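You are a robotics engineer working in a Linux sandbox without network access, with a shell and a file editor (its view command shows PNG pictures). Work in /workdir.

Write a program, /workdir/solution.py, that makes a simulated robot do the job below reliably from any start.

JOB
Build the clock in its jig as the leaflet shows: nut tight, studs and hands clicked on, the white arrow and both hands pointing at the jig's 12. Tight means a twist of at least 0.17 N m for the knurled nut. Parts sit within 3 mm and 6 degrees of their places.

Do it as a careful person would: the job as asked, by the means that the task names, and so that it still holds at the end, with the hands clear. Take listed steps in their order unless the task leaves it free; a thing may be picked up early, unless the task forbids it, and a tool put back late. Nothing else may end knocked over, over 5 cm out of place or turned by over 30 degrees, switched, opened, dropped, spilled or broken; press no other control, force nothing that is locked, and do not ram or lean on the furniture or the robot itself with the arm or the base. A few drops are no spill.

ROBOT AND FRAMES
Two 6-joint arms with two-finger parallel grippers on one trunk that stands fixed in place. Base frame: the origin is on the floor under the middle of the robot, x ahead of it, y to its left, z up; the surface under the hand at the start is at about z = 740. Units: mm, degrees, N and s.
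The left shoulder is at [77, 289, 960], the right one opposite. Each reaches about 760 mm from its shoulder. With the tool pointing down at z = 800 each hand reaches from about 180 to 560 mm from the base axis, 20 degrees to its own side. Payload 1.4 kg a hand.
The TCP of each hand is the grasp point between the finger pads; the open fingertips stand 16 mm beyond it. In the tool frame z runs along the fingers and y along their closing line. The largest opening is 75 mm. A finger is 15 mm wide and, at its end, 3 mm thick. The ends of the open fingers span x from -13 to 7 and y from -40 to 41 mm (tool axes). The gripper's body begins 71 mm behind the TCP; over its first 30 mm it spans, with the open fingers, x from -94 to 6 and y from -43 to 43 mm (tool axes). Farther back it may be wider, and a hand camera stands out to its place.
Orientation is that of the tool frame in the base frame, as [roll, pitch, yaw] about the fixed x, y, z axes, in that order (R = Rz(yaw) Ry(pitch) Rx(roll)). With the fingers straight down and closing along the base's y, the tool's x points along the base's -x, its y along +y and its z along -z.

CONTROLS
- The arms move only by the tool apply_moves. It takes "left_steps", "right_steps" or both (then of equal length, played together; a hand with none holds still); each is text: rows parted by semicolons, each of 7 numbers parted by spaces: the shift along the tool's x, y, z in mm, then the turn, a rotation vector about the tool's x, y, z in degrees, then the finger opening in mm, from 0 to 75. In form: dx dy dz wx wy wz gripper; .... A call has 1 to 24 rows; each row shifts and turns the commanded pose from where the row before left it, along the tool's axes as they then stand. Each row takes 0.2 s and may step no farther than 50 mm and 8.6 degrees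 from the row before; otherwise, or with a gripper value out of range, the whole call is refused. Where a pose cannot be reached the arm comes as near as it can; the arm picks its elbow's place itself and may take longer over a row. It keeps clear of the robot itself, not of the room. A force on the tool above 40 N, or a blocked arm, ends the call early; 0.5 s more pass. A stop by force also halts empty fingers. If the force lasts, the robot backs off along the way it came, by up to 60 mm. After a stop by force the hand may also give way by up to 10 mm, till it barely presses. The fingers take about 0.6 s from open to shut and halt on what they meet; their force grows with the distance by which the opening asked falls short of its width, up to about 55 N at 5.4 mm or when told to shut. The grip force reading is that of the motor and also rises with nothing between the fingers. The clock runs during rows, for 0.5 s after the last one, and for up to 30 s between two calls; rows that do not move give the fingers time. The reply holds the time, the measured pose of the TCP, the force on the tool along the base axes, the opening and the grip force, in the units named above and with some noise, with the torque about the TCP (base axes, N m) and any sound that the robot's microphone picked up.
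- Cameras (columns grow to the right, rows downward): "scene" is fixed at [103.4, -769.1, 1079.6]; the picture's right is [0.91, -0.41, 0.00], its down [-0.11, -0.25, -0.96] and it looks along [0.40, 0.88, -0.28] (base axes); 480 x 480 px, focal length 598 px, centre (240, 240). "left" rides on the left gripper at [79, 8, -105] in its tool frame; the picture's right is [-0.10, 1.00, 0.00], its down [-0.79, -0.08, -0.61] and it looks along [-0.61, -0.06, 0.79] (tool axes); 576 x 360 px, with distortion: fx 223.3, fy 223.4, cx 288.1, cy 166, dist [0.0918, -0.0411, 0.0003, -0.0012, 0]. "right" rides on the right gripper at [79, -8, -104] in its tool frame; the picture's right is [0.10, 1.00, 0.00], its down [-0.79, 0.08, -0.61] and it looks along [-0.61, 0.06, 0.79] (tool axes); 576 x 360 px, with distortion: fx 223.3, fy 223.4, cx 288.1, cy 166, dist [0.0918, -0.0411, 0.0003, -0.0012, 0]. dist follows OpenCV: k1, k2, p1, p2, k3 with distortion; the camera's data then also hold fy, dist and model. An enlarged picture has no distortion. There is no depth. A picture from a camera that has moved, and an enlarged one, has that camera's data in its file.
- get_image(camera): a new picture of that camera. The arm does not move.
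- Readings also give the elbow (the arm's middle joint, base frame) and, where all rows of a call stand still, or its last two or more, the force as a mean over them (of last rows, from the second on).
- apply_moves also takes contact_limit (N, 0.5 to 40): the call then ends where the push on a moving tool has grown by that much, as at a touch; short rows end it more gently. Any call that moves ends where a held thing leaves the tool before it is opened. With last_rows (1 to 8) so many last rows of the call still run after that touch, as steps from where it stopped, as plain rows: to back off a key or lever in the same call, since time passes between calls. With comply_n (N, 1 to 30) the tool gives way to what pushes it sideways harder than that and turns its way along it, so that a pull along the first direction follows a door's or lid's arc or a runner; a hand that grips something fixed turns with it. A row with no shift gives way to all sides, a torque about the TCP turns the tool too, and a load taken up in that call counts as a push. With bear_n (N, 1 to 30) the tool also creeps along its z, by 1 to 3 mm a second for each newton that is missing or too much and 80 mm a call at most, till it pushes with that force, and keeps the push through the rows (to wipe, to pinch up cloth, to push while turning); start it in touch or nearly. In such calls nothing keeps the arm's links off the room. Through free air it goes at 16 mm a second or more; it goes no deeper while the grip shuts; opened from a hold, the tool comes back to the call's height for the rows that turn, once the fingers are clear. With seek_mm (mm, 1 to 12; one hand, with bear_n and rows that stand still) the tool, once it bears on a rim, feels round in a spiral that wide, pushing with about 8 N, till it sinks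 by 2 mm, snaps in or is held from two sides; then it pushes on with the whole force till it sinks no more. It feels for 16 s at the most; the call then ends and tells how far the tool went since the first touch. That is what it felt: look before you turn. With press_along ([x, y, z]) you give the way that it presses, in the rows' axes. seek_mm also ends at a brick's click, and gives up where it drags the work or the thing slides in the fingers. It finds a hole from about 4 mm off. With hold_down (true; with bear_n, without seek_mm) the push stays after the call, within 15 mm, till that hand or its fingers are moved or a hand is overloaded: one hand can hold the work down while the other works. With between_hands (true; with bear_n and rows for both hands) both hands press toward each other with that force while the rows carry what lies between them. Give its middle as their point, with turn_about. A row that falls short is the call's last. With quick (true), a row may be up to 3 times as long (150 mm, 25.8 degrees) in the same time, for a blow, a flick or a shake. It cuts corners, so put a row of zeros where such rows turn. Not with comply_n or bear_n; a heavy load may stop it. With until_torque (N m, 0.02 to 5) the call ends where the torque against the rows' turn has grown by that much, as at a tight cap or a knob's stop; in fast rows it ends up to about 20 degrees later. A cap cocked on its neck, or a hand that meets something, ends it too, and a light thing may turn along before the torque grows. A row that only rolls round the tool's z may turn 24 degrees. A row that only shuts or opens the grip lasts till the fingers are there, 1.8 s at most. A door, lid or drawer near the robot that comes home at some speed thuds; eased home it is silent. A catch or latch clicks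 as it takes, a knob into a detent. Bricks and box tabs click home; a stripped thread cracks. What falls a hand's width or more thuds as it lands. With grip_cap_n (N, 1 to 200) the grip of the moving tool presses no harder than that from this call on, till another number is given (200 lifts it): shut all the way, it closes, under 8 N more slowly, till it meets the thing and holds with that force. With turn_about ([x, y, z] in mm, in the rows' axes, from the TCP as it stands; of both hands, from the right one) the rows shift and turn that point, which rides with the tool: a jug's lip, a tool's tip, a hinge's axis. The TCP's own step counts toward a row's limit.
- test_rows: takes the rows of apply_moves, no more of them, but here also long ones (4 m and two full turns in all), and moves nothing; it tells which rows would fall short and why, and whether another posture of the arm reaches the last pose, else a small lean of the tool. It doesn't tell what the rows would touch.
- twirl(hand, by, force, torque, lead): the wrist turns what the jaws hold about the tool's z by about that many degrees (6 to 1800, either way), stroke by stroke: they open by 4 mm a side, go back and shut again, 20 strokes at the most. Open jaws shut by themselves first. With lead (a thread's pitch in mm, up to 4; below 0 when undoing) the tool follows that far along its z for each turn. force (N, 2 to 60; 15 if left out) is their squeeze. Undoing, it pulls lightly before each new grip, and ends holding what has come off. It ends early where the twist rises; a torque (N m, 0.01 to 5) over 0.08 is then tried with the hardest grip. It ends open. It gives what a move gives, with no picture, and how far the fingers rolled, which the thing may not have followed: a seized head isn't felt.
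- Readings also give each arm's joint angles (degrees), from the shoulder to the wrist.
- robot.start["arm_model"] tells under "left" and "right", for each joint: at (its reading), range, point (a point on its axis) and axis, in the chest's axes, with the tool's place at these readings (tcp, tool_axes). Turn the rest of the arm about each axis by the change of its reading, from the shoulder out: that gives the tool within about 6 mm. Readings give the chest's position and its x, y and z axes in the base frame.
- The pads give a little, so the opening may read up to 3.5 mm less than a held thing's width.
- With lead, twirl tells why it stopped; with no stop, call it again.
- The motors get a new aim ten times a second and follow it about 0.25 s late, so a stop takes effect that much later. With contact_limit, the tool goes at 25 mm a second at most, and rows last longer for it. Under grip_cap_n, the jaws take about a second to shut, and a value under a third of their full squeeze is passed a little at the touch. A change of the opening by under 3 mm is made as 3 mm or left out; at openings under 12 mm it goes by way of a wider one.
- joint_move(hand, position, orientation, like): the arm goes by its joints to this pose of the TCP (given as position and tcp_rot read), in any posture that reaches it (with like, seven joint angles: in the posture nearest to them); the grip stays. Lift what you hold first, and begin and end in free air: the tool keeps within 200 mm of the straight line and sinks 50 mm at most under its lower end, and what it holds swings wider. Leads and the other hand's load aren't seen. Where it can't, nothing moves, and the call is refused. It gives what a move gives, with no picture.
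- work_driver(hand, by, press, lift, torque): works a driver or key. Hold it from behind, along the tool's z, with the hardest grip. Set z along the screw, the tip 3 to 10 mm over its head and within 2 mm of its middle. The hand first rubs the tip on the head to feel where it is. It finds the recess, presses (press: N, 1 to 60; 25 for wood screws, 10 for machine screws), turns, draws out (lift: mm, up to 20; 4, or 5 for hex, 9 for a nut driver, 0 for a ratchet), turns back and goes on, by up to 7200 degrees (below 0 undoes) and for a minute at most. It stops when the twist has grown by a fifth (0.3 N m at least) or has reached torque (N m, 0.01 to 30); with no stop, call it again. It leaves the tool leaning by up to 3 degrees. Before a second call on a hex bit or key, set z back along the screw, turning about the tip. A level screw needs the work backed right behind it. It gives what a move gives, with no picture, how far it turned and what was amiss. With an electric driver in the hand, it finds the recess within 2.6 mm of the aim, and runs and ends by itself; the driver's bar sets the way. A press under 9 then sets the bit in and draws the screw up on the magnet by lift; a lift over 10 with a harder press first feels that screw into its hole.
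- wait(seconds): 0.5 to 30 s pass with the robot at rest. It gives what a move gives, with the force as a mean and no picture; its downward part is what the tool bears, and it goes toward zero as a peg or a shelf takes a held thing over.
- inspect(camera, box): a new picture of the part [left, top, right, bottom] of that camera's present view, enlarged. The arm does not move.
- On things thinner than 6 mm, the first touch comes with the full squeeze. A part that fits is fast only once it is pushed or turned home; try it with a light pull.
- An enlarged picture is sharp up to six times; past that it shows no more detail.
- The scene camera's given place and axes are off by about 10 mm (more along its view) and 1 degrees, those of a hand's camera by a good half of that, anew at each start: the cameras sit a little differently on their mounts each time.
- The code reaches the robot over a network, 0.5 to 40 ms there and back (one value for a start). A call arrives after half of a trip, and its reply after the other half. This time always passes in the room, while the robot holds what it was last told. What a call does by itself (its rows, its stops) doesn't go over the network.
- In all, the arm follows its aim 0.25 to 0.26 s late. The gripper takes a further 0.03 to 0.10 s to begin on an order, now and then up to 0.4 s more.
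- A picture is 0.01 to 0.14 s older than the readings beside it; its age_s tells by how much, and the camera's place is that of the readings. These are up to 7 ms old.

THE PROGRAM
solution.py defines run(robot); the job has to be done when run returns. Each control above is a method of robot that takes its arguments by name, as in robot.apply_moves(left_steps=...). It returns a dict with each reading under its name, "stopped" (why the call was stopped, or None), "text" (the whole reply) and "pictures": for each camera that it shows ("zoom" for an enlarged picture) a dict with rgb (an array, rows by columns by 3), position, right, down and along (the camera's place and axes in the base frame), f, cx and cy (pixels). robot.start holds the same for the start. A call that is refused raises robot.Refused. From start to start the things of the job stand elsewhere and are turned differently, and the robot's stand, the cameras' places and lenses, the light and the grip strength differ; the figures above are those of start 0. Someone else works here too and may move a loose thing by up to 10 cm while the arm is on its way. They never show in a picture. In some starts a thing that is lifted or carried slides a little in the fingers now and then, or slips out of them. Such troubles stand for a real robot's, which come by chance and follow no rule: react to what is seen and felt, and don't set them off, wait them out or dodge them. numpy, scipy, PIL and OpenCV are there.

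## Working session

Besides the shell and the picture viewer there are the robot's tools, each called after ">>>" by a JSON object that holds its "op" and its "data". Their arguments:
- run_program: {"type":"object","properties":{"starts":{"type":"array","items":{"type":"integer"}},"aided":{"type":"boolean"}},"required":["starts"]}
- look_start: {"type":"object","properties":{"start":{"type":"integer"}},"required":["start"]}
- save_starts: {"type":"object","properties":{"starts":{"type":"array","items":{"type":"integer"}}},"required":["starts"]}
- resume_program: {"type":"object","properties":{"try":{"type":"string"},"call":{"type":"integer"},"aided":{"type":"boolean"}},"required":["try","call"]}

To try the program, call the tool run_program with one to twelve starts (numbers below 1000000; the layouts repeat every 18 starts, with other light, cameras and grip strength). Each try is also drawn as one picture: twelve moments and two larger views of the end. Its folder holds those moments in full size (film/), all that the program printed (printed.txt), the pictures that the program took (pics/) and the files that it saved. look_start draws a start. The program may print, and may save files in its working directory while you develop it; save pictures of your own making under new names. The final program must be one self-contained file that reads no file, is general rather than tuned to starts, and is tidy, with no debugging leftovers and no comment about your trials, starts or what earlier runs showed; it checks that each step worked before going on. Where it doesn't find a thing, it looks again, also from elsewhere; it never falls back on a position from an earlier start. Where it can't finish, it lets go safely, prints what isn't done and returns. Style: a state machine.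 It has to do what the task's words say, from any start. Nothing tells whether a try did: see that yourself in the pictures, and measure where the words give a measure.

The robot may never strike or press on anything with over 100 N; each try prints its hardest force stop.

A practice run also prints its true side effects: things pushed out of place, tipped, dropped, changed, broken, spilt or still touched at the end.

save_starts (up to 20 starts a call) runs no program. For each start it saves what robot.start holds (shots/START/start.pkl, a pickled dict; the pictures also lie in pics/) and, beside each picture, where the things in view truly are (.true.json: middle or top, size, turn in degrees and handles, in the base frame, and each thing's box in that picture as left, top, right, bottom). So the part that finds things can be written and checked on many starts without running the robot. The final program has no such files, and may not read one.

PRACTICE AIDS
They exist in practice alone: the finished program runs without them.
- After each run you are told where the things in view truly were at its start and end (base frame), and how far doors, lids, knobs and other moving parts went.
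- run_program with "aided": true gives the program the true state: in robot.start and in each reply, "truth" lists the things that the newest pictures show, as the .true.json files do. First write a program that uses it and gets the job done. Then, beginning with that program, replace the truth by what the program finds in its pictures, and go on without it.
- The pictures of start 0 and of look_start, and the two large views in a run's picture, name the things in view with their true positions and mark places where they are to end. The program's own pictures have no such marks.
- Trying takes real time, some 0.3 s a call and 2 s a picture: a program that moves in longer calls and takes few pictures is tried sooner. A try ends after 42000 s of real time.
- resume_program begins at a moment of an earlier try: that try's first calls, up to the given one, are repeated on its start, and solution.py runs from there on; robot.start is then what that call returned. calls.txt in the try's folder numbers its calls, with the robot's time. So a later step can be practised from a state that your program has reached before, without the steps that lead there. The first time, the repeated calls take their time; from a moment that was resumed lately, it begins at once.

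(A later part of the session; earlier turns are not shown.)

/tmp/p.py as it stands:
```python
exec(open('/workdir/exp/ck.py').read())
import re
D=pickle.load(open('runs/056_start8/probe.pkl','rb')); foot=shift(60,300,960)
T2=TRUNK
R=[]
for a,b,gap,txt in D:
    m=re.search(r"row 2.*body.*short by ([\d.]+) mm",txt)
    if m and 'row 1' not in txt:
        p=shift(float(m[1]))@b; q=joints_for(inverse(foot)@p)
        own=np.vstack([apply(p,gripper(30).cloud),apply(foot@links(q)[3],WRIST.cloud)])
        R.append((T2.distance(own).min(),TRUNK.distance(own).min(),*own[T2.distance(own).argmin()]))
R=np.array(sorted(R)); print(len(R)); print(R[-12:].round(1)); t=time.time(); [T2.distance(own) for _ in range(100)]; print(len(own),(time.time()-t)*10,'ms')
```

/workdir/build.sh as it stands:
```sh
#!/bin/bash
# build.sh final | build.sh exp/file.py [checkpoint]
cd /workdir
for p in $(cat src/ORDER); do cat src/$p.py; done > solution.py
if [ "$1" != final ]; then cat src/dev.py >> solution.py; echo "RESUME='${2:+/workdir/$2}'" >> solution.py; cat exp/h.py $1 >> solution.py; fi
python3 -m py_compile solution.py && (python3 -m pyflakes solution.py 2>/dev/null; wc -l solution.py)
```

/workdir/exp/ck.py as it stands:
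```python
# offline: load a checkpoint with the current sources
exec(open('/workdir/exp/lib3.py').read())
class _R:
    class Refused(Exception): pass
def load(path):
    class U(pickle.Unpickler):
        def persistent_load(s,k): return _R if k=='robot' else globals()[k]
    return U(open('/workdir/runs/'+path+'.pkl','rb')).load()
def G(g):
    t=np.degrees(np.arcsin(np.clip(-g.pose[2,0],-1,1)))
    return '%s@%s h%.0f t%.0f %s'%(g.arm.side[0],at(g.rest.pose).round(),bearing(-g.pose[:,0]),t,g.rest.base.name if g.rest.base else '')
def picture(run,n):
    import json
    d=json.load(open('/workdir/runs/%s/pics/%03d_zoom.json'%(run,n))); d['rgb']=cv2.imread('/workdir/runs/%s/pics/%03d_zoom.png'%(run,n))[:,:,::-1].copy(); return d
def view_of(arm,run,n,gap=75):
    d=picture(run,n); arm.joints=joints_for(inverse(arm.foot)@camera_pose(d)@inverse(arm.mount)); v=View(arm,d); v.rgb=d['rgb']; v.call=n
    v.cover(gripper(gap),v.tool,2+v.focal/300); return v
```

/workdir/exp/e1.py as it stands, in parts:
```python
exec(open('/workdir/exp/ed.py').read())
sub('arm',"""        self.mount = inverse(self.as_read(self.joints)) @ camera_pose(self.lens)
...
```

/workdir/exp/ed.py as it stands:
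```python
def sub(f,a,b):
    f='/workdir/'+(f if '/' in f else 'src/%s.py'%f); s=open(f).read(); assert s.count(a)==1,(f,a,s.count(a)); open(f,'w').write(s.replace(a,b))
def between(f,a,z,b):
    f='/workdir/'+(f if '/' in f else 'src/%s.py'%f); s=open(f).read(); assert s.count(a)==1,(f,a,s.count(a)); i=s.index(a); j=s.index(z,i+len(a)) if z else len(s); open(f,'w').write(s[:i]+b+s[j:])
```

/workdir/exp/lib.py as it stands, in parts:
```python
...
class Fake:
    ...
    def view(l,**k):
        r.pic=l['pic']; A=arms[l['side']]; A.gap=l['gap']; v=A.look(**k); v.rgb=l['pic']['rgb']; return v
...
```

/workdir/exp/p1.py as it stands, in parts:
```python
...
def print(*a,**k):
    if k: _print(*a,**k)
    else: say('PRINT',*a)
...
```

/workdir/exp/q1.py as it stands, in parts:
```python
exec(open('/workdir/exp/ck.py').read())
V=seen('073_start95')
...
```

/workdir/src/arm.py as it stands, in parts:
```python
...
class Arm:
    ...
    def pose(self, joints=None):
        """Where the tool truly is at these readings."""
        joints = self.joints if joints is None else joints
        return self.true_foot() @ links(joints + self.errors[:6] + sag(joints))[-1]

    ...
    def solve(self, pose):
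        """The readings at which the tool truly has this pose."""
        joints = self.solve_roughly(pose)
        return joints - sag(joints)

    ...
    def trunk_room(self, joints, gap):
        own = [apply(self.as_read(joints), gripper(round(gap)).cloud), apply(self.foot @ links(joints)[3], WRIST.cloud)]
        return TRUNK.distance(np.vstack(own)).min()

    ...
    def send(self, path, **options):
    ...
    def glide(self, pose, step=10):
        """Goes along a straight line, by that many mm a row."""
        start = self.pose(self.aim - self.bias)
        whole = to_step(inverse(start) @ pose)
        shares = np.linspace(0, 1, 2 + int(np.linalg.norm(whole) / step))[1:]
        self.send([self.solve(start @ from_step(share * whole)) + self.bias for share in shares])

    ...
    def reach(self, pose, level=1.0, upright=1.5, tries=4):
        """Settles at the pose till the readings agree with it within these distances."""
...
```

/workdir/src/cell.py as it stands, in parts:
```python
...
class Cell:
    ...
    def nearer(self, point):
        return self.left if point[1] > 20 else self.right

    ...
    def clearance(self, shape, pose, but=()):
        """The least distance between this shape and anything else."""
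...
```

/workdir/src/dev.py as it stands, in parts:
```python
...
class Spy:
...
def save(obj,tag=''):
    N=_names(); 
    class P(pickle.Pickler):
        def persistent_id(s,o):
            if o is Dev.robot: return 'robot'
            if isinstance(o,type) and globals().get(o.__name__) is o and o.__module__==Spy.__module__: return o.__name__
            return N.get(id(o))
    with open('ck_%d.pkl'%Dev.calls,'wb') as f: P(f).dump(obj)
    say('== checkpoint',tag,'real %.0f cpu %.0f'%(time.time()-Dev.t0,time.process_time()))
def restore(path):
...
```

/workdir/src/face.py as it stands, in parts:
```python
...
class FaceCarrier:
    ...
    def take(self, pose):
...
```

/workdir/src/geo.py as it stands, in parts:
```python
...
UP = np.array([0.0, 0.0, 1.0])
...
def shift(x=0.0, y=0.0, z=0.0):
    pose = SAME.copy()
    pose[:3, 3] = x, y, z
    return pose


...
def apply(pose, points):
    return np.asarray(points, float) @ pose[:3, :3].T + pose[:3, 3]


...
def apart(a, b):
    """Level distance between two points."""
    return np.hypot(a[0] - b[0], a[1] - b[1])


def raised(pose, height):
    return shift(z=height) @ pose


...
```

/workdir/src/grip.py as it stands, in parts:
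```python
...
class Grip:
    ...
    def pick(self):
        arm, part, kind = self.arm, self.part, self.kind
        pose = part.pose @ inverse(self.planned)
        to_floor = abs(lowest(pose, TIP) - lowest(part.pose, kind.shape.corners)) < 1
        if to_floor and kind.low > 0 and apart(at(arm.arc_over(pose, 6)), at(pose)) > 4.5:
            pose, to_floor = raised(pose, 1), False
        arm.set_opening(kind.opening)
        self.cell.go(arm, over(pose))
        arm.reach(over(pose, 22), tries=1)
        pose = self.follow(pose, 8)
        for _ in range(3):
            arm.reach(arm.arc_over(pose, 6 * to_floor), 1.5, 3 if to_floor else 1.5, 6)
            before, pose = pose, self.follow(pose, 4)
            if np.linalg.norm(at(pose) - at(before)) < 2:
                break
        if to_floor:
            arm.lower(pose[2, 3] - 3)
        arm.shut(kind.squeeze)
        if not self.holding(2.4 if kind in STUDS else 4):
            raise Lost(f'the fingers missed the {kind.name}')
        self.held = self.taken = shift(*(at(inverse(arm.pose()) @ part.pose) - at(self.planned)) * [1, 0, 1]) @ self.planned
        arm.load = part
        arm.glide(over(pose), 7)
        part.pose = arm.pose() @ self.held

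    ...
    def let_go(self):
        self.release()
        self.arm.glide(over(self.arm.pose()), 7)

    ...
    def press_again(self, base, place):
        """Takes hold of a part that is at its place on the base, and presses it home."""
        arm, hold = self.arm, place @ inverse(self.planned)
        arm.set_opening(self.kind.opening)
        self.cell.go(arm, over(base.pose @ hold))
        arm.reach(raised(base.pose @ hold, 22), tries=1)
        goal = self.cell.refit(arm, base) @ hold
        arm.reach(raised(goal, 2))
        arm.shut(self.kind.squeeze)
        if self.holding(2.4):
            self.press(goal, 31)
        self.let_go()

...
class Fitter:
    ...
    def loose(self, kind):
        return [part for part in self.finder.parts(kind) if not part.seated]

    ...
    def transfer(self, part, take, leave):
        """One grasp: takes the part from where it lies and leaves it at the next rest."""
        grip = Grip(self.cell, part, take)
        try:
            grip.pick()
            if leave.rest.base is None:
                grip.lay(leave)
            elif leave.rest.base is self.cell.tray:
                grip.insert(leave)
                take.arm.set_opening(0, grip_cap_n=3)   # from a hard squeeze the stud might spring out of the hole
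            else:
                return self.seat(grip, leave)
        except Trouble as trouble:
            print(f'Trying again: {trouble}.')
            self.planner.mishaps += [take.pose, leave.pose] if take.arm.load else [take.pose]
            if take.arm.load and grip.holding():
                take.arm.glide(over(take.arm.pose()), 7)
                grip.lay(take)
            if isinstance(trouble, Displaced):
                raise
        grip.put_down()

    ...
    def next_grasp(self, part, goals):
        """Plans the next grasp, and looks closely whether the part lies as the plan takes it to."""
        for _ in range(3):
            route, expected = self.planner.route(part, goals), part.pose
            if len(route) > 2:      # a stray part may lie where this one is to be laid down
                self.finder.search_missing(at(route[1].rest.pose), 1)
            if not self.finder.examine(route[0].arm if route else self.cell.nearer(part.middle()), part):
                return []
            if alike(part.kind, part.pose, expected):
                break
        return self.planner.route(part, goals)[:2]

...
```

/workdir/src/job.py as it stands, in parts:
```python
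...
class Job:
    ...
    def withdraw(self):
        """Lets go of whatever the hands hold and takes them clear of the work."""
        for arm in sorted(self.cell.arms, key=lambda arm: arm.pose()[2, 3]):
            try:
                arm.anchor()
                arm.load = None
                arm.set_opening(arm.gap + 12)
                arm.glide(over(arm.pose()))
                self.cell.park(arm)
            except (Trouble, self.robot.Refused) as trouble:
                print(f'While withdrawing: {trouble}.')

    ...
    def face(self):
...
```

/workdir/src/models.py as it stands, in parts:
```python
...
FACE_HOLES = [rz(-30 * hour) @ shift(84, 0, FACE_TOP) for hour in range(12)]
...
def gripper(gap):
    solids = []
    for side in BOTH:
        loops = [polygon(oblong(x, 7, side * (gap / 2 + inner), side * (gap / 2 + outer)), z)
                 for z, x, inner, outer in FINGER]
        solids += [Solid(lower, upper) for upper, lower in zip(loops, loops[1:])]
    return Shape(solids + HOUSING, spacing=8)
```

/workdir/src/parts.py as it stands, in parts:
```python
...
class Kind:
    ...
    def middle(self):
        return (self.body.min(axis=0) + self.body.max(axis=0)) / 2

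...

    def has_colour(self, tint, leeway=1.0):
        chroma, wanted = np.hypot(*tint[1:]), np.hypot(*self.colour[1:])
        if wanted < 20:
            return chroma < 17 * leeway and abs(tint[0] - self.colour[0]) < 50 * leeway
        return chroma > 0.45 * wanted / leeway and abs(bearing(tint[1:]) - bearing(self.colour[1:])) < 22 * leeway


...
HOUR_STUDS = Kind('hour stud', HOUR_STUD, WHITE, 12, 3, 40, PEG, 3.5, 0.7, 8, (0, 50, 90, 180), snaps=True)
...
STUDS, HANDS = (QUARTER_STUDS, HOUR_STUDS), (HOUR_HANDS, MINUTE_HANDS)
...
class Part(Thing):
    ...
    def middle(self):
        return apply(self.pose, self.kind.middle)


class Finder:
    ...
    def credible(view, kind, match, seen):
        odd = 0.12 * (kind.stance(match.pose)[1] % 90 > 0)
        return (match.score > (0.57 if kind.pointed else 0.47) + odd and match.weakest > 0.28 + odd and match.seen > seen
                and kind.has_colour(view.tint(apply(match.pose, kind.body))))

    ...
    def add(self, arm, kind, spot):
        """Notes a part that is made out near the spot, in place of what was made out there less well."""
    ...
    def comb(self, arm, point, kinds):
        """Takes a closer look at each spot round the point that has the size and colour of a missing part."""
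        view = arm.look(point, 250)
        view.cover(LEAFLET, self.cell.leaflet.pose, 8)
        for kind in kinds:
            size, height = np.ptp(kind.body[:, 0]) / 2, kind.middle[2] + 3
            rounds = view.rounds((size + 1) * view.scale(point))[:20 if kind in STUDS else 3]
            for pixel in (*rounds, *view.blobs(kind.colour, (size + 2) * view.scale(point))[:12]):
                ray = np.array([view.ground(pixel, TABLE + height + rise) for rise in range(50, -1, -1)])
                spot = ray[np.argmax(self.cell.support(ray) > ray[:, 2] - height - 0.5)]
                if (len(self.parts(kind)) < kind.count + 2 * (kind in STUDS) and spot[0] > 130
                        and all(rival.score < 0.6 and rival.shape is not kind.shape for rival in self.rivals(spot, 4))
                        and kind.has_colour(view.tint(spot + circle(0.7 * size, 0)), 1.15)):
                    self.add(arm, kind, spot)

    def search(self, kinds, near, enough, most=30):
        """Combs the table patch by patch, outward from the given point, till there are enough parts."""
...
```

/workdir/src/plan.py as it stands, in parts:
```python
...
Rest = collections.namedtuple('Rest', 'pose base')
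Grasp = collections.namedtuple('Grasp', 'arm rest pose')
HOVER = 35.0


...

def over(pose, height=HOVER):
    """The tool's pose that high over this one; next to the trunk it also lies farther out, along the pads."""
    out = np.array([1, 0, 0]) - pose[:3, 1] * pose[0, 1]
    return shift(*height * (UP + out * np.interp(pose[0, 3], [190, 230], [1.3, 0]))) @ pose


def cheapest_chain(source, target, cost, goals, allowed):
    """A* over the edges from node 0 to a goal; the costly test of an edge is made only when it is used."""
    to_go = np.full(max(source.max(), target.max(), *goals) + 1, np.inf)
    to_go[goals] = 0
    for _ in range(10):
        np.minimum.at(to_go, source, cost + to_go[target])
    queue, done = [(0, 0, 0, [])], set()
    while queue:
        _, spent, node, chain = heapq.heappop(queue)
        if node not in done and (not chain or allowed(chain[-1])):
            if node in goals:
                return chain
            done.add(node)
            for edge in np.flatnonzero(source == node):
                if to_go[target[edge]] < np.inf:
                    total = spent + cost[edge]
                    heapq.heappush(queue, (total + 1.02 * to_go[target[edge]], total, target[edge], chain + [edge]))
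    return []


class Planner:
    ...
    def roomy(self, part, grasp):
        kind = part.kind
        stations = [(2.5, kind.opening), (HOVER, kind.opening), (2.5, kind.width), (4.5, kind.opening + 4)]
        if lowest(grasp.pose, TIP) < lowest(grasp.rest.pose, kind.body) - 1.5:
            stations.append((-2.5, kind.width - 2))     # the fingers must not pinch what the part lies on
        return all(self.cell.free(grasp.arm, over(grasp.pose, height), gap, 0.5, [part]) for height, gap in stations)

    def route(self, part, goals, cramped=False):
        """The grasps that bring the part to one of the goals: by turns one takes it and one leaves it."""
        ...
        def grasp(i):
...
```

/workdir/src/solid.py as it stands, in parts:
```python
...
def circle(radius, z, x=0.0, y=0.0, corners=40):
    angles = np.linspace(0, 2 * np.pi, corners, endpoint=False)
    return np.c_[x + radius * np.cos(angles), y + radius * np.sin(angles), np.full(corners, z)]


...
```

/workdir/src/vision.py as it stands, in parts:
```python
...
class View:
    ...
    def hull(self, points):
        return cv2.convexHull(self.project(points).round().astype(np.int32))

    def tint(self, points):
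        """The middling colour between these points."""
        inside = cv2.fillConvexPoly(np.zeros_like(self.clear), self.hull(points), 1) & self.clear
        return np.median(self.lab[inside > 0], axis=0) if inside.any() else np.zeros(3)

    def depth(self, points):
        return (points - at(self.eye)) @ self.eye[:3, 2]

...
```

```bash
cd /workdir && cat > exp/t1.py <<'E'
exec(open('/workdir/exp/ck.py').read())
import re
cases=[]
for f in sorted(glob.glob('/workdir/runs/0[678]?_start*/log.txt')):
    ck=None; seen_=set()
    for l in open(f):
        if '== checkpoint' in l: ck=l.split()[0]
        m=re.search(r'LEG (\w+ stud) l\d+ (\w)@\[ *(\d+)\. +(-?\d+)\.',l)
        if m and int(m[3])<205 and ck not in seen_:
            seen_.add(ck); cases.append((f.split('/')[-2],ck,int(m[3]),int(m[4]),re.sub(' +',' ',l[l.find('LEG'):].strip())[:60]))
for run,ck,x,y,l in cases:
    if run[:3] not in('070','072','073','081'): continue
    try: job=load(f'{run}/ck_{ck}')
    except Exception as e: print(run,'cannot load',e); continue
    cell=job.cell; P=job.fitter.planner
    parts=[p for k in STUDS for p in job.fitter.loose(k)]
    part=min(parts,key=lambda p:apart(p.middle(),(x,y)))
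    if apart(part.middle(),(x,y))>15: continue
    goals=[Rest(cell.face.pose@FACE_HOLES[h],cell.face) for h in range(12) if h not in job.seated and (h%3>0)==(part.kind is HOUR_STUDS)]
    print(run,l)
    for slope in (0,0.5,1.3):
        def over(pose,height=HOVER):
            out=np.array([1,0,0])-pose[:3,1]*pose[0,1]
            return shift(*height*(UP+out*np.interp(pose[0,3],[190,230],[slope,0])))@pose
        r=P.route(part,goals)
        if r:
            g=r[0]; a=g.arm
            print('   ',slope,G(g),len(r),'trunk',[round(a.trunk_room(a.solve(over(g.pose,h)),part.kind.opening)) for h in (0,10,22,35)],'clear',[round(cell.clearance(gripper(round(part.kind.opening)),over(g.pose,h),[part])) for h in (2.5,8,15,22,28,35)])
        else: print('   ',slope,'none')
E
timeout 550 python3 exp/t1.py 2>&1 | tail -90
```

```text
070_start67 LEG quarter stud l0 r@[ 170. -234. 745.] h-10 t-25 > r@[418.
    0 none
    0.5 r@[ 170. -233.  745.] h-10 t-25  2 trunk [7, 8, 9, 9] clear [3, 6, 13, 17, 21, 26]
    1.3 r@[ 170. -233.  745.] h-10 t-25  2 trunk [7, 14, 19, 36] clear [3, 6, 11, 13, 17, 24]
070_start67 LEG quarter stud l0 l@[178. -76. 745.] h-0 t-10 > l@[341. 18
    0 r@[176. -77. 745.] h11 t-25  2 trunk [18, 14, 10, 7] clear [4, 9, 12, 18, 23, 26]
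    0.5 l@[176. -77. 745.] h1 t-10  2 trunk [8, 11, 14, 19] clear [9, 10, 13, 15, 19, 26]
    1.3 l@[176. -77. 745.] h1 t-10  2 trunk [8, 18, 30, 47] clear [9, 7, 8, 12, 18, 22]
070_start67 LEG hour stud l90 r@[ 180. -145. 744.] h14 t-10 > r@[365. -7
    0 r@[ 180. -146.  745.] h-6 t-15  4 trunk [8, 13, 10, 8] clear [1, 4, 10, 13, 16, 22]
    0.5 l@[ 180. -146.  745.] h4 t-10  4 trunk [5, 14, 18, 21] clear [1, 4, 5, 11, 11, 17]
    1.3 r@[ 180. -146.  745.] h14 t-15  4 trunk [11, 20, 29, 43] clear [1, 2, 3, 6, 11, 17]
072_start83 LEG quarter stud l0 l@[190. -64. 745.] h-19 t-10 > l@[400. 2
    0 l@[189. -54. 745.] h-19 t-10  2 trunk [12, 14, 12, 11] clear [3, 7, 12, 15, 19, 26]
    0.5 l@[189. -54. 745.] h-19 t-10  2 trunk [12, 18, 21, 26] clear [2, 6, 8, 12, 18, 25]
    1.3 l@[189. -54. 745.] h-19 t-10  2 trunk [12, 21, 33, 46] clear [2, 3, 6, 13, 18, 25]
072_start83 LEG quarter stud l0 r@[ 186. -250. 745.] h-31 t-20 > r@[402.
    0 r@[ 187. -250.  745.] h-30 t-20  2 trunk [16, 18, 17, 15] clear [1, 4, 8, 13, 18, 24]
    0.5 r@[ 187. -250.  745.] h-30 t-20  2 trunk [16, 21, 23, 26] clear [1, 4, 6, 12, 18, 24]
    1.3 r@[ 187. -250.  745.] h-30 t-20  2 trunk [16, 24, 30, 38] clear [1, 3, 7, 13, 19, 24]
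072_start85 LEG quarter stud l0 r@[ 170. -234. 745.] h20 t-25 > r@[416. 
    0 none
    0.5 r@[ 170. -234.  745.] h-10 t-25  2 trunk [8, 8, 9, 9] clear [4, 6, 13, 18, 21, 26]
    1.3 r@[ 170. -234.  745.] h-10 t-25  2 trunk [8, 14, 20, 36] clear [4, 6, 11, 13, 17, 24]
072_start85 LEG quarter stud l0 l@[178. -78. 745.] h0 t-10 > l@[342. 190
    0 r@[177. -76. 745.] h10 t-15  2 trunk [15, 13, 10, 7] clear [7, 9, 14, 19, 21, 26]
    0.5 l@[177. -76. 745.] h-0 t-10  2 trunk [8, 10, 14, 19] clear [9, 10, 13, 15, 19, 26]
    1.3 l@[177. -76. 745.] h-0 t-10  2 trunk [8, 18, 30, 46] clear [9, 7, 8, 12, 18, 21]
072_start85 LEG hour stud l90 r@[ 180. -146. 745.] h5 t-10 > r@[365. -75
    0 r@[ 180. -145.  745.] h4 t-15  4 trunk [9, 14, 12, 9] clear [1, 5, 11, 14, 17, 23]
    0.5 r@[ 180. -145.  745.] h14 t-10  4 trunk [5, 14, 18, 21] clear [1, 3, 5, 10, 10, 16]
    1.3 r@[ 180. -145.  745.] h4 t-10  4 trunk [5, 15, 27, 40] clear [1, 1, 2, 4, 10, 17]
073_start101 LEG quarter stud l0 r@[ 185. -250. 745.] h18 t-25 > r@[399. 
    0 r@[ 185. -250.  745.] h-30 t-20  2 trunk [16, 17, 15, 13] clear [2, 5, 9, 13, 19, 24]
    0.5 r@[ 185. -250.  745.] h-30 t-20  2 trunk [16, 18, 21, 24] clear [2, 5, 7, 12, 18, 24]
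    1.3 r@[ 185. -250.  745.] h-30 t-20  2 trunk [16, 21, 28, 36] clear [2, 4, 8, 13, 19, 24]
073_start101 LEG quarter stud l0 l@[192. -57. 754.] h-19 t-5 > l@[313. 14
    0 l@[190. -57. 754.] h-19 t-5  2 trunk [12, 12, 12, 12] clear [10, 11, 15, 22, 28, 34]
    0.5 l@[190. -57. 754.] h-19 t-5  2 trunk [12, 17, 22, 28] clear [9, 10, 15, 21, 27, 34]
    1.3 l@[190. -57. 754.] h-19 t-5  2 trunk [12, 24, 37, 50] clear [8, 8, 15, 21, 27, 34]
073_start101 LEG hour stud l90 r@[183. 49. 746.] h-11 t-15 > r@[365. -75.
    0 r@[183.  49. 746.] h-9 t-15  6 trunk [7, 17, 19, 15] clear [3, 6, 7, 13, 26, 33]
    0.5 r@[183.  49. 746.] h-9 t-15  6 trunk [7, 17, 27, 31] clear [3, 5, 6, 13, 17, 19]
    1.3 r@[183.  49. 746.] h-9 t-15  6 trunk [7, 17, 29, 42] clear [3, 5, 5, 11, 10, 16]
081_start103 LEG quarter stud l0 r@[ 171. -234. 745.] h-9 t-25 > r@[418. 
    0 none
    0.5 r@[ 170. -234.  745.] h-10 t-25  2 trunk [7, 7, 8, 9] clear [3, 6, 13, 17, 21, 26]
    1.3 r@[ 170. -234.  745.] h-10 t-25  2 trunk [7, 13, 19, 36] clear [3, 6, 11, 13, 17, 24]
081_start103 LEG quarter stud l0 l@[178. -77. 745.] h-0 t-10 > l@[342. 19
    0 r@[177. -77. 745.] h0 t-10  4 trunk [13, 11, 9, 7] clear [9, 11, 14, 20, 23, 26]
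    0.5 l@[177. -77. 745.] h0 t-10  2 trunk [9, 11, 15, 19] clear [9, 10, 13, 15, 19, 26]
    1.3 l@[177. -77. 745.] h0 t-10  2 trunk [9, 18, 30, 47] clear [9, 7, 8, 12, 18, 21]
081_start103 LEG hour stud l90 r@[ 181. -146. 746.] h4 t-10 > r@[365. -75
    0 r@[ 181. -146.  746.] h5 t-15  4 trunk [10, 15, 13, 9] clear [2, 5, 11, 14, 17, 23]
    0.5 r@[ 181. -146.  746.] h15 t-10  4 trunk [6, 15, 18, 21] clear [1, 3, 6, 10, 11, 17]
    1.3 r@[ 181. -146.  746.] h5 t-10  4 trunk [5, 15, 27, 40] clear [1, 1, 2, 5, 10, 17]
081_start119 LEG quarter stud l0 r@[ 185. -250. 745.] h-27 t-20 > r@[400.
    0 r@[ 184. -250.  745.] h19 t-25  2 trunk [18, 22, 18, 14] clear [3, 6, 12, 18, 24, 27]
    0.5 r@[ 184. -250.  745.] h19 t-25  2 trunk [18, 24, 26, 30] clear [3, 6, 11, 15, 19, 26]
    1.3 r@[ 184. -250.  745.] h19 t-25  2 trunk [18, 28, 40, 53] clear [2, 5, 8, 12, 18, 24]
081_start119 LEG quarter stud l0 l@[192. -57. 754.] h-20 t-5 > l@[313. 14
    0 l@[191. -58. 754.] h-20 t-5  2 trunk [12, 12, 12, 12] clear [10, 11, 15, 22, 28, 34]
    0.5 l@[191. -58. 754.] h-20 t-5  2 trunk [12, 17, 22, 28] clear [9, 10, 15, 21, 27, 34]
    1.3 l@[191. -58. 754.] h-20 t-5  2 trunk [12, 23, 37, 50] clear [8, 8, 15, 21, 27, 34]
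081_start119 LEG hour stud l90 r@[185. 49. 746.] h-9 t-15 > r@[395. -75. 
    0 r@[183.  50. 746.] h-9 t-15  6 trunk [7, 17, 19, 15] clear [3, 6, 7, 20, 26, 33]
    0.5 r@[183.  50. 746.] h-9 t-15  6 trunk [7, 17, 27, 30] clear [3, 6, 7, 13, 18, 20]
    1.3 r@[183.  50. 746.] h-9 t-15  6 trunk [7, 17, 29, 42] clear [3, 5, 6, 12, 10, 17]
081_start121 LEG quarter stud l0 l@[178. -77. 745.] h0 t-10 > l@[341. 188
    0 r@[177. -77. 745.] h0 t-10  2 trunk [13, 12, 9, 8] clear [9, 11, 14, 20, 23, 26]
    0.5 l@[177. -77. 745.] h0 t-10  2 trunk [9, 11, 15, 20] clear [9, 9, 13, 15, 19, 26]
    1.3 l@[177. -77. 745.] h0 t-10  2 trunk [9, 19, 31, 47] clear [9, 7, 8, 12, 18, 21]
081_start121 LEG quarter stud l0 r@[ 171. -235. 745.] h20 t-25 > r@[417. 
    0 none
    0.5 r@[ 170. -234.  745.] h-10 t-25  2 trunk [7, 7, 9, 9] clear [4, 6, 13, 18, 21, 26]
    1.3 r@[ 170. -234.  745.] h-10 t-25  2 trunk [7, 14, 19, 36] clear [4, 6, 11, 13, 18, 24]
081_start121 LEG hour stud l90 r@[ 181. -145. 744.] h4 t-15 > r@[365. -75
    0 r@[ 180. -145.  745.] h4 t-15  4 trunk [9, 14, 12, 8] clear [1, 4, 11, 14, 17, 23]
    0.5 r@[ 180. -145.  745.] h14 t-15  4 trunk [11, 14, 16, 18] clear [2, 5, 7, 12, 13, 19]
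    1.3 r@[ 180. -145.  745.] h14 t-15  4 trunk [11, 19, 28, 43] clear [1, 2, 3, 5, 11, 17]
```

```bash
cd /workdir && grep -n "\.tint(\|has_colour" src/*.py | cut -c1-160; python3 - <<'E'
exec(open('exp/ed.py').read())
between('plan','def over(pose','def cheapest_chain','''def over(pose, height=HOVER):
    """The tool's pose that high over this one; next to the trunk it also lies farther out, along the pads."""
    out = (np.array([1, 0, 0]) - pose[:3, 1] * pose[0, 1]) * np.interp(pose[0, 3], [190, 230], [1, 0])
    return shift(*height * UP + out * np.interp(height, [0, POISE, HOVER], [0, 11, 45])) @ pose


def rise(arm, pose):
    """Takes the tool up from this pose till it hovers over it."""
    arm.send([arm.solve(over(pose, height)) + arm.bias for height in np.linspace(0, HOVER, 7)[1:]])


''')
sub('plan','HOVER = 35.0\n','HOVER, POISE = 35.0, 22.0       # heights over a grasp: where the tool arrives, and where it takes aim\n')
sub('plan','''        stations = [(2.5, kind.opening), (HOVER, kind.opening), (2.5, kind.width), (4.5, kind.opening + 4)]
''','''        stations = [(2.5, kind.opening), (HOVER, kind.opening), (2.5, kind.width), (4.5, kind.opening + 4),
                    (15, kind.opening)]
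''')
sub('grip','arm.reach(over(pose, 22), tries=1)','arm.reach(over(pose, POISE), tries=1)')
sub('grip','arm.reach(raised(base.pose @ hold, 22), tries=1)','arm.reach(over(base.pose @ hold, POISE), tries=1)')
sub('grip','        arm.glide(over(pose), 7)\n','        rise(arm, pose)\n')
sub('grip','self.arm.glide(over(self.arm.pose()), 7)','rise(self.arm, self.arm.pose())')
sub('grip','take.arm.glide(over(take.arm.pose()), 7)','rise(take.arm, take.arm.pose())')
sub('job','arm.glide(over(arm.pose()))','rise(arm, arm.pose())')
sub('grip','''self.cell.nearer(part.middle()), part):
                return []''','''self.cell.nearer(part.middle()), part):
                self.planner.mishaps += [grasp.pose for grasp in route[:1]]
                return []''')
between('vision','    def tint(self, points):','    def depth(','''    def tints(self, points):
        """The middling colour between these points, and that of the brighter half, which no shade tinges."""
        inside = cv2.fillConvexPoly(np.zeros_like(self.clear), self.hull(points), 1) & self.clear
        colours = self.lab[inside > 0] if inside.any() else np.zeros((1, 3))
        middling = np.median(colours, axis=0)
        return middling, np.median(colours[colours[:, 0] >= middling[0]], axis=0)

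''')
between('parts','    def has_colour(','        return chroma > 0.45','''    def has_colour(self, tint, lit, leeway=1.0):
        chroma, wanted = np.hypot(*tint[1:]), np.hypot(*self.colour[1:])
        if wanted < 20:
            neutral = chroma < 17 * leeway or (chroma < 30 and np.hypot(*lit[1:]) < 13)
            return neutral and abs(tint[0] - self.colour[0]) < 50 * leeway
''')
sub('parts','kind.has_colour(view.tint(apply(match.pose, kind.body)))','kind.has_colour(*view.tints(apply(match.pose, kind.body)))')
sub('parts','kind.has_colour(view.tint(spot + circle(0.7 * size, 0)), 1.15)','kind.has_colour(*view.tints(spot + circle(0.7 * size, 0)), 1.15)')
E
grep -n "\.tint(" src/*.py; ./build.sh final; cat src/face.py
```

```text
src/parts.py:66:    def has_colour(self, tint, leeway=1.0):
src/parts.py:173:                and kind.has_colour(view.tint(apply(match.pose, kind.body))))
src/parts.py:214:                        and kind.has_colour(view.tint(spot + circle(0.7 * size, 0)), 1.15)):
2397 solution.py


# ---------------------------------------------------------------- the face

def rim_grasp(side, skew):
    """The tool's pose against the face when it holds the rim that far askew, with the camera to this side."""
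    return shift(-84, 0, FACE_TOP / 2) @ rz(skew) @ ry(90) @ rz(90 * side)


def view_face(cell, arm):
    """Looks at the face from above till its arrow shows; returns its pose as seen."""
    face, shape = cell.face, cell.face.figure()
    for turn, tilt in ((0, -10), (45, 0), (-45, 0), (80, 10), (-80, 10)):
        cell.face_toward(arm, at(face.pose), 340, turn, tilt)
        view = cell.look(arm, FACE, face.pose, 50, face)
        match = locate(view, shape, [face.pose @ rz(wrap(yaw, 30)) for yaw in range(0, 30, 3)], 110, [10, 10, 5, 3, 3, 3])
        view = cell.look(arm, FACE, match.pose, -25, face)
        pose, contrast = view.facing(fit(view, shape, match.pose, [5, 5, 5, 3, 3, 3]).pose, ARROW, 30, 0.75)
        match = best_of([fit(view, shape, match.pose if face.studs() else pose, [5, 5, 5, 3, 3, 3])])
        if match.score > 0.5 and (contrast > 12 or face.studs()):
            face.move(level(match.pose, face.pose[2, 3]))
            return match.pose
    raise Trouble('the arrow of the face is not to be seen')


class FaceCarrier:
    """Carries the face by its rim in the left hand, while the right camera guides it onto the shaft."""

    def __init__(self, cell, movement):
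        self.cell, self.arm, self.movement = cell, cell.left, movement
        self.held = self.way_in = self.way_out = None

    def best_hold(self, centre, grasp, back, pitches, gap, lift):
        """The best heading and pitch at which the hand can hold the face there, come, go and lift."""
        cell, arm, found = self.cell, self.arm, []
        for heading, (rank, pitch) in itertools.product(range(-140, 141, 4), enumerate(pitches)):
            frame = shift(*centre) @ rz(heading)
            on_stand = centre[2] < TABLE + STAND_TOP + 10
            pose = frame @ (shift(-84) @ ry(pitch) @ shift(84) if on_stand else ry(pitch)) @ grasp
            poses = np.array([pose, pose @ back, raised(pose, lift), raised(pose @ back, 70)])
            space = room(arm.solve_roughly(poses)).min()
            if space > 2 and (on_stand or heading < 25):
                found.append((min(space, 16) - 1.5 * rank - abs(heading + 40) / 40, poses))
        for merit, poses in sorted(found, key=lambda entry: -entry[0]):
            if all(cell.free(arm, pose, gap, 3, [cell.face]) for pose in poses):
                return merit, poses[0]
        return -np.inf, SAME

    def plan(self):
        """Chooses the grasp, a straight one if there is any; returns its poses at the stand and at the jig."""
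        face, shaft = self.cell.face.pose, apply(self.movement.pose, THREAD_TOP * UP)
        for skews in ((0,), (-15, 15), (-30, 30), (-45, 45)):
            ways = []
            for side, skew in itertools.product(BOTH, skews):
                grasp, outward = rim_grasp(side, skew), -rz(-np.clip(3 * skew, -45, 45))[:3, 0]
                way_in = shift(z=-42 - abs(skew) / 5)
                way_out = inverse(grasp) @ shift(*outward * (48 + abs(skew) / 3)) @ grasp
                first, take = self.best_hold(at(face), grasp, way_in, (14, 11, 17, 8, 20, 23, 26, 30), 26, 130)
                second, leave = self.best_hold(shaft, grasp, way_out, (6, 8, 4, 10, 12), 14, 80)
                held = inverse(grasp) @ rz(skew + yaw_of(face) - bearing(take[:, 2]))
                ways.append((first + second, held, way_in, way_out, take, leave))
            merit, self.held, self.way_in, self.way_out, take, leave = max(ways, key=lambda way: way[0])
            if merit > -np.inf:
                return take, leave
        raise Trouble('no grasp brings the face to the jig')

    def watch(self):
        """Sees with the right camera where the face truly hangs."""
        if not 4 < self.arm.gap < 8:
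            raise Lost('the face is not between the fingers')
        guess = self.arm.pose() @ self.held
        view = self.cell.right.look(at(guess), 190)
        view.cover(gripper(6), self.arm.pose(), 4)
        match = locate(view, FACE, [guess @ rz(yaw) for yaw in (0, -4, 4, -8, 8, -12, 12)], 30, [5, 5, 5, 3, 3, 3])
        match = fit(view, FACE, match.pose, [5, 5, 5, 3, 3, 3], (14, 10, 7, 5, 3, 2, 2))
        if match.score < 0.42:
            raise Trouble('the right camera does not make out the face')
        self.held = inverse(self.arm.pose()) @ match.pose

    def take(self, pose):
        cell, arm = self.cell, self.arm
        arm.opening = 26
        cell.take_to(arm, raised(pose @ self.way_in, 25))
        arm.reach(pose @ self.way_in, tries=1)
        before = cell.face.pose
        pose = cell.refit(arm, cell.face, 14) @ inverse(before) @ pose
        arm.reach(pose @ self.way_in, 3, 2, 2)
        arm.glide(pose, 6)
        arm.settle(pose, swings=5)
        arm.set_opening(0, grip_cap_n=200)
        if not 4 < arm.gap < 8:
            raise Lost('the fingers missed the face')
        arm.load = cell.face

    def carry(self, pose):
        arm = self.arm
        arm.glide(raised(arm.pose(), TABLE + 170 - arm.pose()[2, 3]), 8)
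        goal = arm.solve(pose)
        arm.travel(list(np.linspace(arm.aim, goal, 3 + int(np.abs(goal - arm.aim).max() / 3))))

    def thread(self, pose, shaft):
        """Lowers the face over the shaft till it sits on the thread."""
        arm = self.arm

        def over(height):
            return shift(*apply(shaft, height * UP) - at(pose @ self.held)) @ pose

        def offset():
            self.watch()
            return apply(inverse(shaft), at(arm.pose() @ self.held))

        arm.reach(raised(pose, 45), tries=1)
        self.watch()
        for _ in range(4):
            for _ in range(4):
                arm.reach(over(PIN_TOP + 8), 1, 3, 2)
                if np.hypot(*offset()[:2]) < 1.4:
                    break
            arm.settle(over(THREAD_TOP + 2))
            if offset()[2] < PIPE_TOP + 3:
                arm.settle(over(THREAD_TOP - 6), (0, 0, -1))
                if offset()[2] > THREAD_TOP - 2:
                    arm.stir(over(THREAD_TOP - 4), 1, 2)
                return
        raise Trouble('the face does not go onto the shaft')

    def let_go(self):
        arm = self.arm
        arm.relax()
        if arm.load:
            self.cell.face.pose, arm.load = level(arm.pose() @ self.held, TABLE + STAND_TOP), None
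        arm.set_opening(14)
        arm.glide(arm.pose() @ self.way_out, 4)
        arm.glide(raised(arm.pose(), 80))

    def transfer(self):
        cell, right, movement = self.cell, self.cell.right, self.movement
        take, leave = self.plan()
        cell.face_toward(right, apply(movement.pose, 40 * UP), 400, 30, 20)
        shaft = cell.refit(right, movement)
        try:
            self.take(take)
            self.carry(raised(leave, 80))
            self.thread(leave, shaft)
        except Trouble:
            if self.arm.load and self.arm.gap > 4:
                self.carry(raised(take, 130))
                self.arm.glide(raised(take, 15), 6)
            raise
        finally:
            self.let_go()


def nudge_face(cell, turn):
    """Turns the face on its shaft by drawing the side of the shut fingers along its rim."""
    arm, centre, ways = cell.left, shift(*at(cell.face.pose)), []
    angles = np.linspace(-turn / 2, turn / 2, 4 + int(abs(turn) / 3))
    for middle, heading, tilt in itertools.product(range(0, 360, 10), (90, -90), (0, 15, 30)):
        finger = pinch((104.5, 0, -4), heading, tilt)
        space = room(arm.solve_roughly(np.array([centre @ rz(middle + a) @ finger for a in angles[[0, -1]]]))).min()
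        ways.append((min(space, 25) - tilt / 2 - apart(at(centre @ rz(middle) @ finger), at(arm.foot)) / 50, middle, finger))
    for _, middle, finger in sorted(ways, key=lambda way: -way[0]):
        frames = [centre @ rz(middle + angle) for angle in angles]
        if all(cell.free(arm, frame @ shift(5) @ finger, 0, 8, [cell.face]) for frame in frames[::2] + frames[-1:]):
            break
    else:
        raise Trouble('the fingers do not get at the rim of the face')
    pushes = [-2.6 * frame[:3, 0] for frame in frames]
    arm.set_opening(0, grip_cap_n=20)
    cell.go(arm, frames[0] @ shift(10, 0, 30) @ finger)
    arm.reach(frames[0] @ shift(6) @ finger, 2, 2, 2)
    arm.settle(frames[0] @ finger, pushes[0], 4)
    path = [arm.solve(frame @ finger) + arm.bias for frame in frames]
    swing = arm.swing(path[0]) / 2
    arm.send([joints + arm.lean(joints, push) + swing * (-1) ** i for i, (joints, push) in enumerate(zip(path, pushes))])
    arm.settle(frames[-1] @ finger, pushes[-1], 4)
    arm.settle(frames[-1] @ shift(10) @ finger, swings=2)
    arm.glide(frames[-1] @ shift(10, 0, 60) @ finger)


# ---------------------------------------------------------------- the nut

SNUG, TIGHT = 0.25, 0.33    # N m; twice what is asked, as the reading holds some friction
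NUT_SEAT = shift(z=FACE_TOP + 2)


class NutDriver:
    """Screws the nut down with the fingers, stroke by stroke."""

    def __init__(self, cell, nut):
        self.cell, self.nut = cell, nut
        nut.pose = cell.face.pose @ NUT_SEAT
        self.arm, self.poses = self.best_stroke(at(nut.pose) + 4 * UP)

    def best_stroke(self, point):
        """The arm and the poses of the longest easy stroke, clockwise round the nut."""
        ways = []
        for arm, tilt in itertools.product(self.cell.arms, range(0, 46, 5)):
            headings = bearing(point - at(arm.foot)) + np.arange(120, -121, -7.5)
            poses = np.array([pinch(point, heading, tilt) for heading in headings])
            easy = room(arm.solve_roughly(poses)) > 5
            easy[easy] = [self.cell.free(arm, pose, NUTS.opening, 2, [self.nut]) for pose in poses[easy]]
            for good, run in itertools.groupby(range(len(poses)), key=lambda i: easy[i]):
                run = list(run)
                spare = max(0, len(run) - 25) // 2
                ways += [(min(len(run), 25) - abs(tilt - 10) / 5, arm, poses[run[spare:spare + 25]])] * int(good)
        if not ways:
            raise Trouble('no hand gets at the nut')
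        return max(ways, key=lambda way: way[0])[1:]

    def grip(self):
        """Takes hold of the nut at the beginning of the stroke."""
        arm = self.arm
        now = np.abs(self.poses - arm.pose())[:, :3, :3].sum(axis=(1, 2)).argmin()
        arm.send([arm.solve(pose) + arm.bias for pose in self.poses[now::-1]])
        arm.reach(self.poses[0], 2, 2.5)
        arm.set_opening(0, grip_cap_n=25)
        if abs(arm.gap - NUTS.width) > 3:
            raise Trouble('the fingers missed the nut')

    def turn(self, poses, **options):
        """Turns the nut through these poses; tells whether it went all the way."""
        arm = self.arm
        path = [arm.solve(pose) + arm.bias for pose in poses]
        try:
            arm.send([joints + arm.lean(joints, (0, 0, -2)) for joints in path], grip_cap_n=200, **options)
        except Trouble:
            return False
        return True

    def stroke(self):
        """Turns the nut on; where it resists, feels in small steps whether it is tight."""
        arm, twist = self.arm, 0
        self.grip()
        if not self.turn(self.poses[1:], until_torque=SNUG):
            arm.set_opening(NUTS.opening)
            self.grip()
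            for pose in self.poses[1:7]:
                if twist > TIGHT or not self.turn([pose]):
                    break
                twist = arm.torque[2]
            arm.relax()
        arm.set_opening(NUTS.opening)
        return twist > TIGHT

    def screw(self):
        """Goes on till the nut is tight, which it tells, or till the loose face has crept off the 12."""
        cell, arm, middle = self.cell, self.arm, self.poses[len(self.poses) // 2]
        arm.opening = NUTS.opening
        cell.go(arm, raised(middle, HOVER))
        arm.reach(middle, tries=1)
        for _ in range(round(2700 / 7.5 / len(self.poses))):
            tight = self.stroke()
            if tight or not -2 < yaw_of(inverse(cell.jig.pose) @ cell.refit(arm, cell.face, 8, (0, -3, 3))) < 3:
                break
        arm.relax()
        arm.glide(raised(arm.pose(), HOVER), 7)
        return tight
```

```bash
cd /workdir && ./build.sh exp/p1.py
```

```text
2540 solution.py
```

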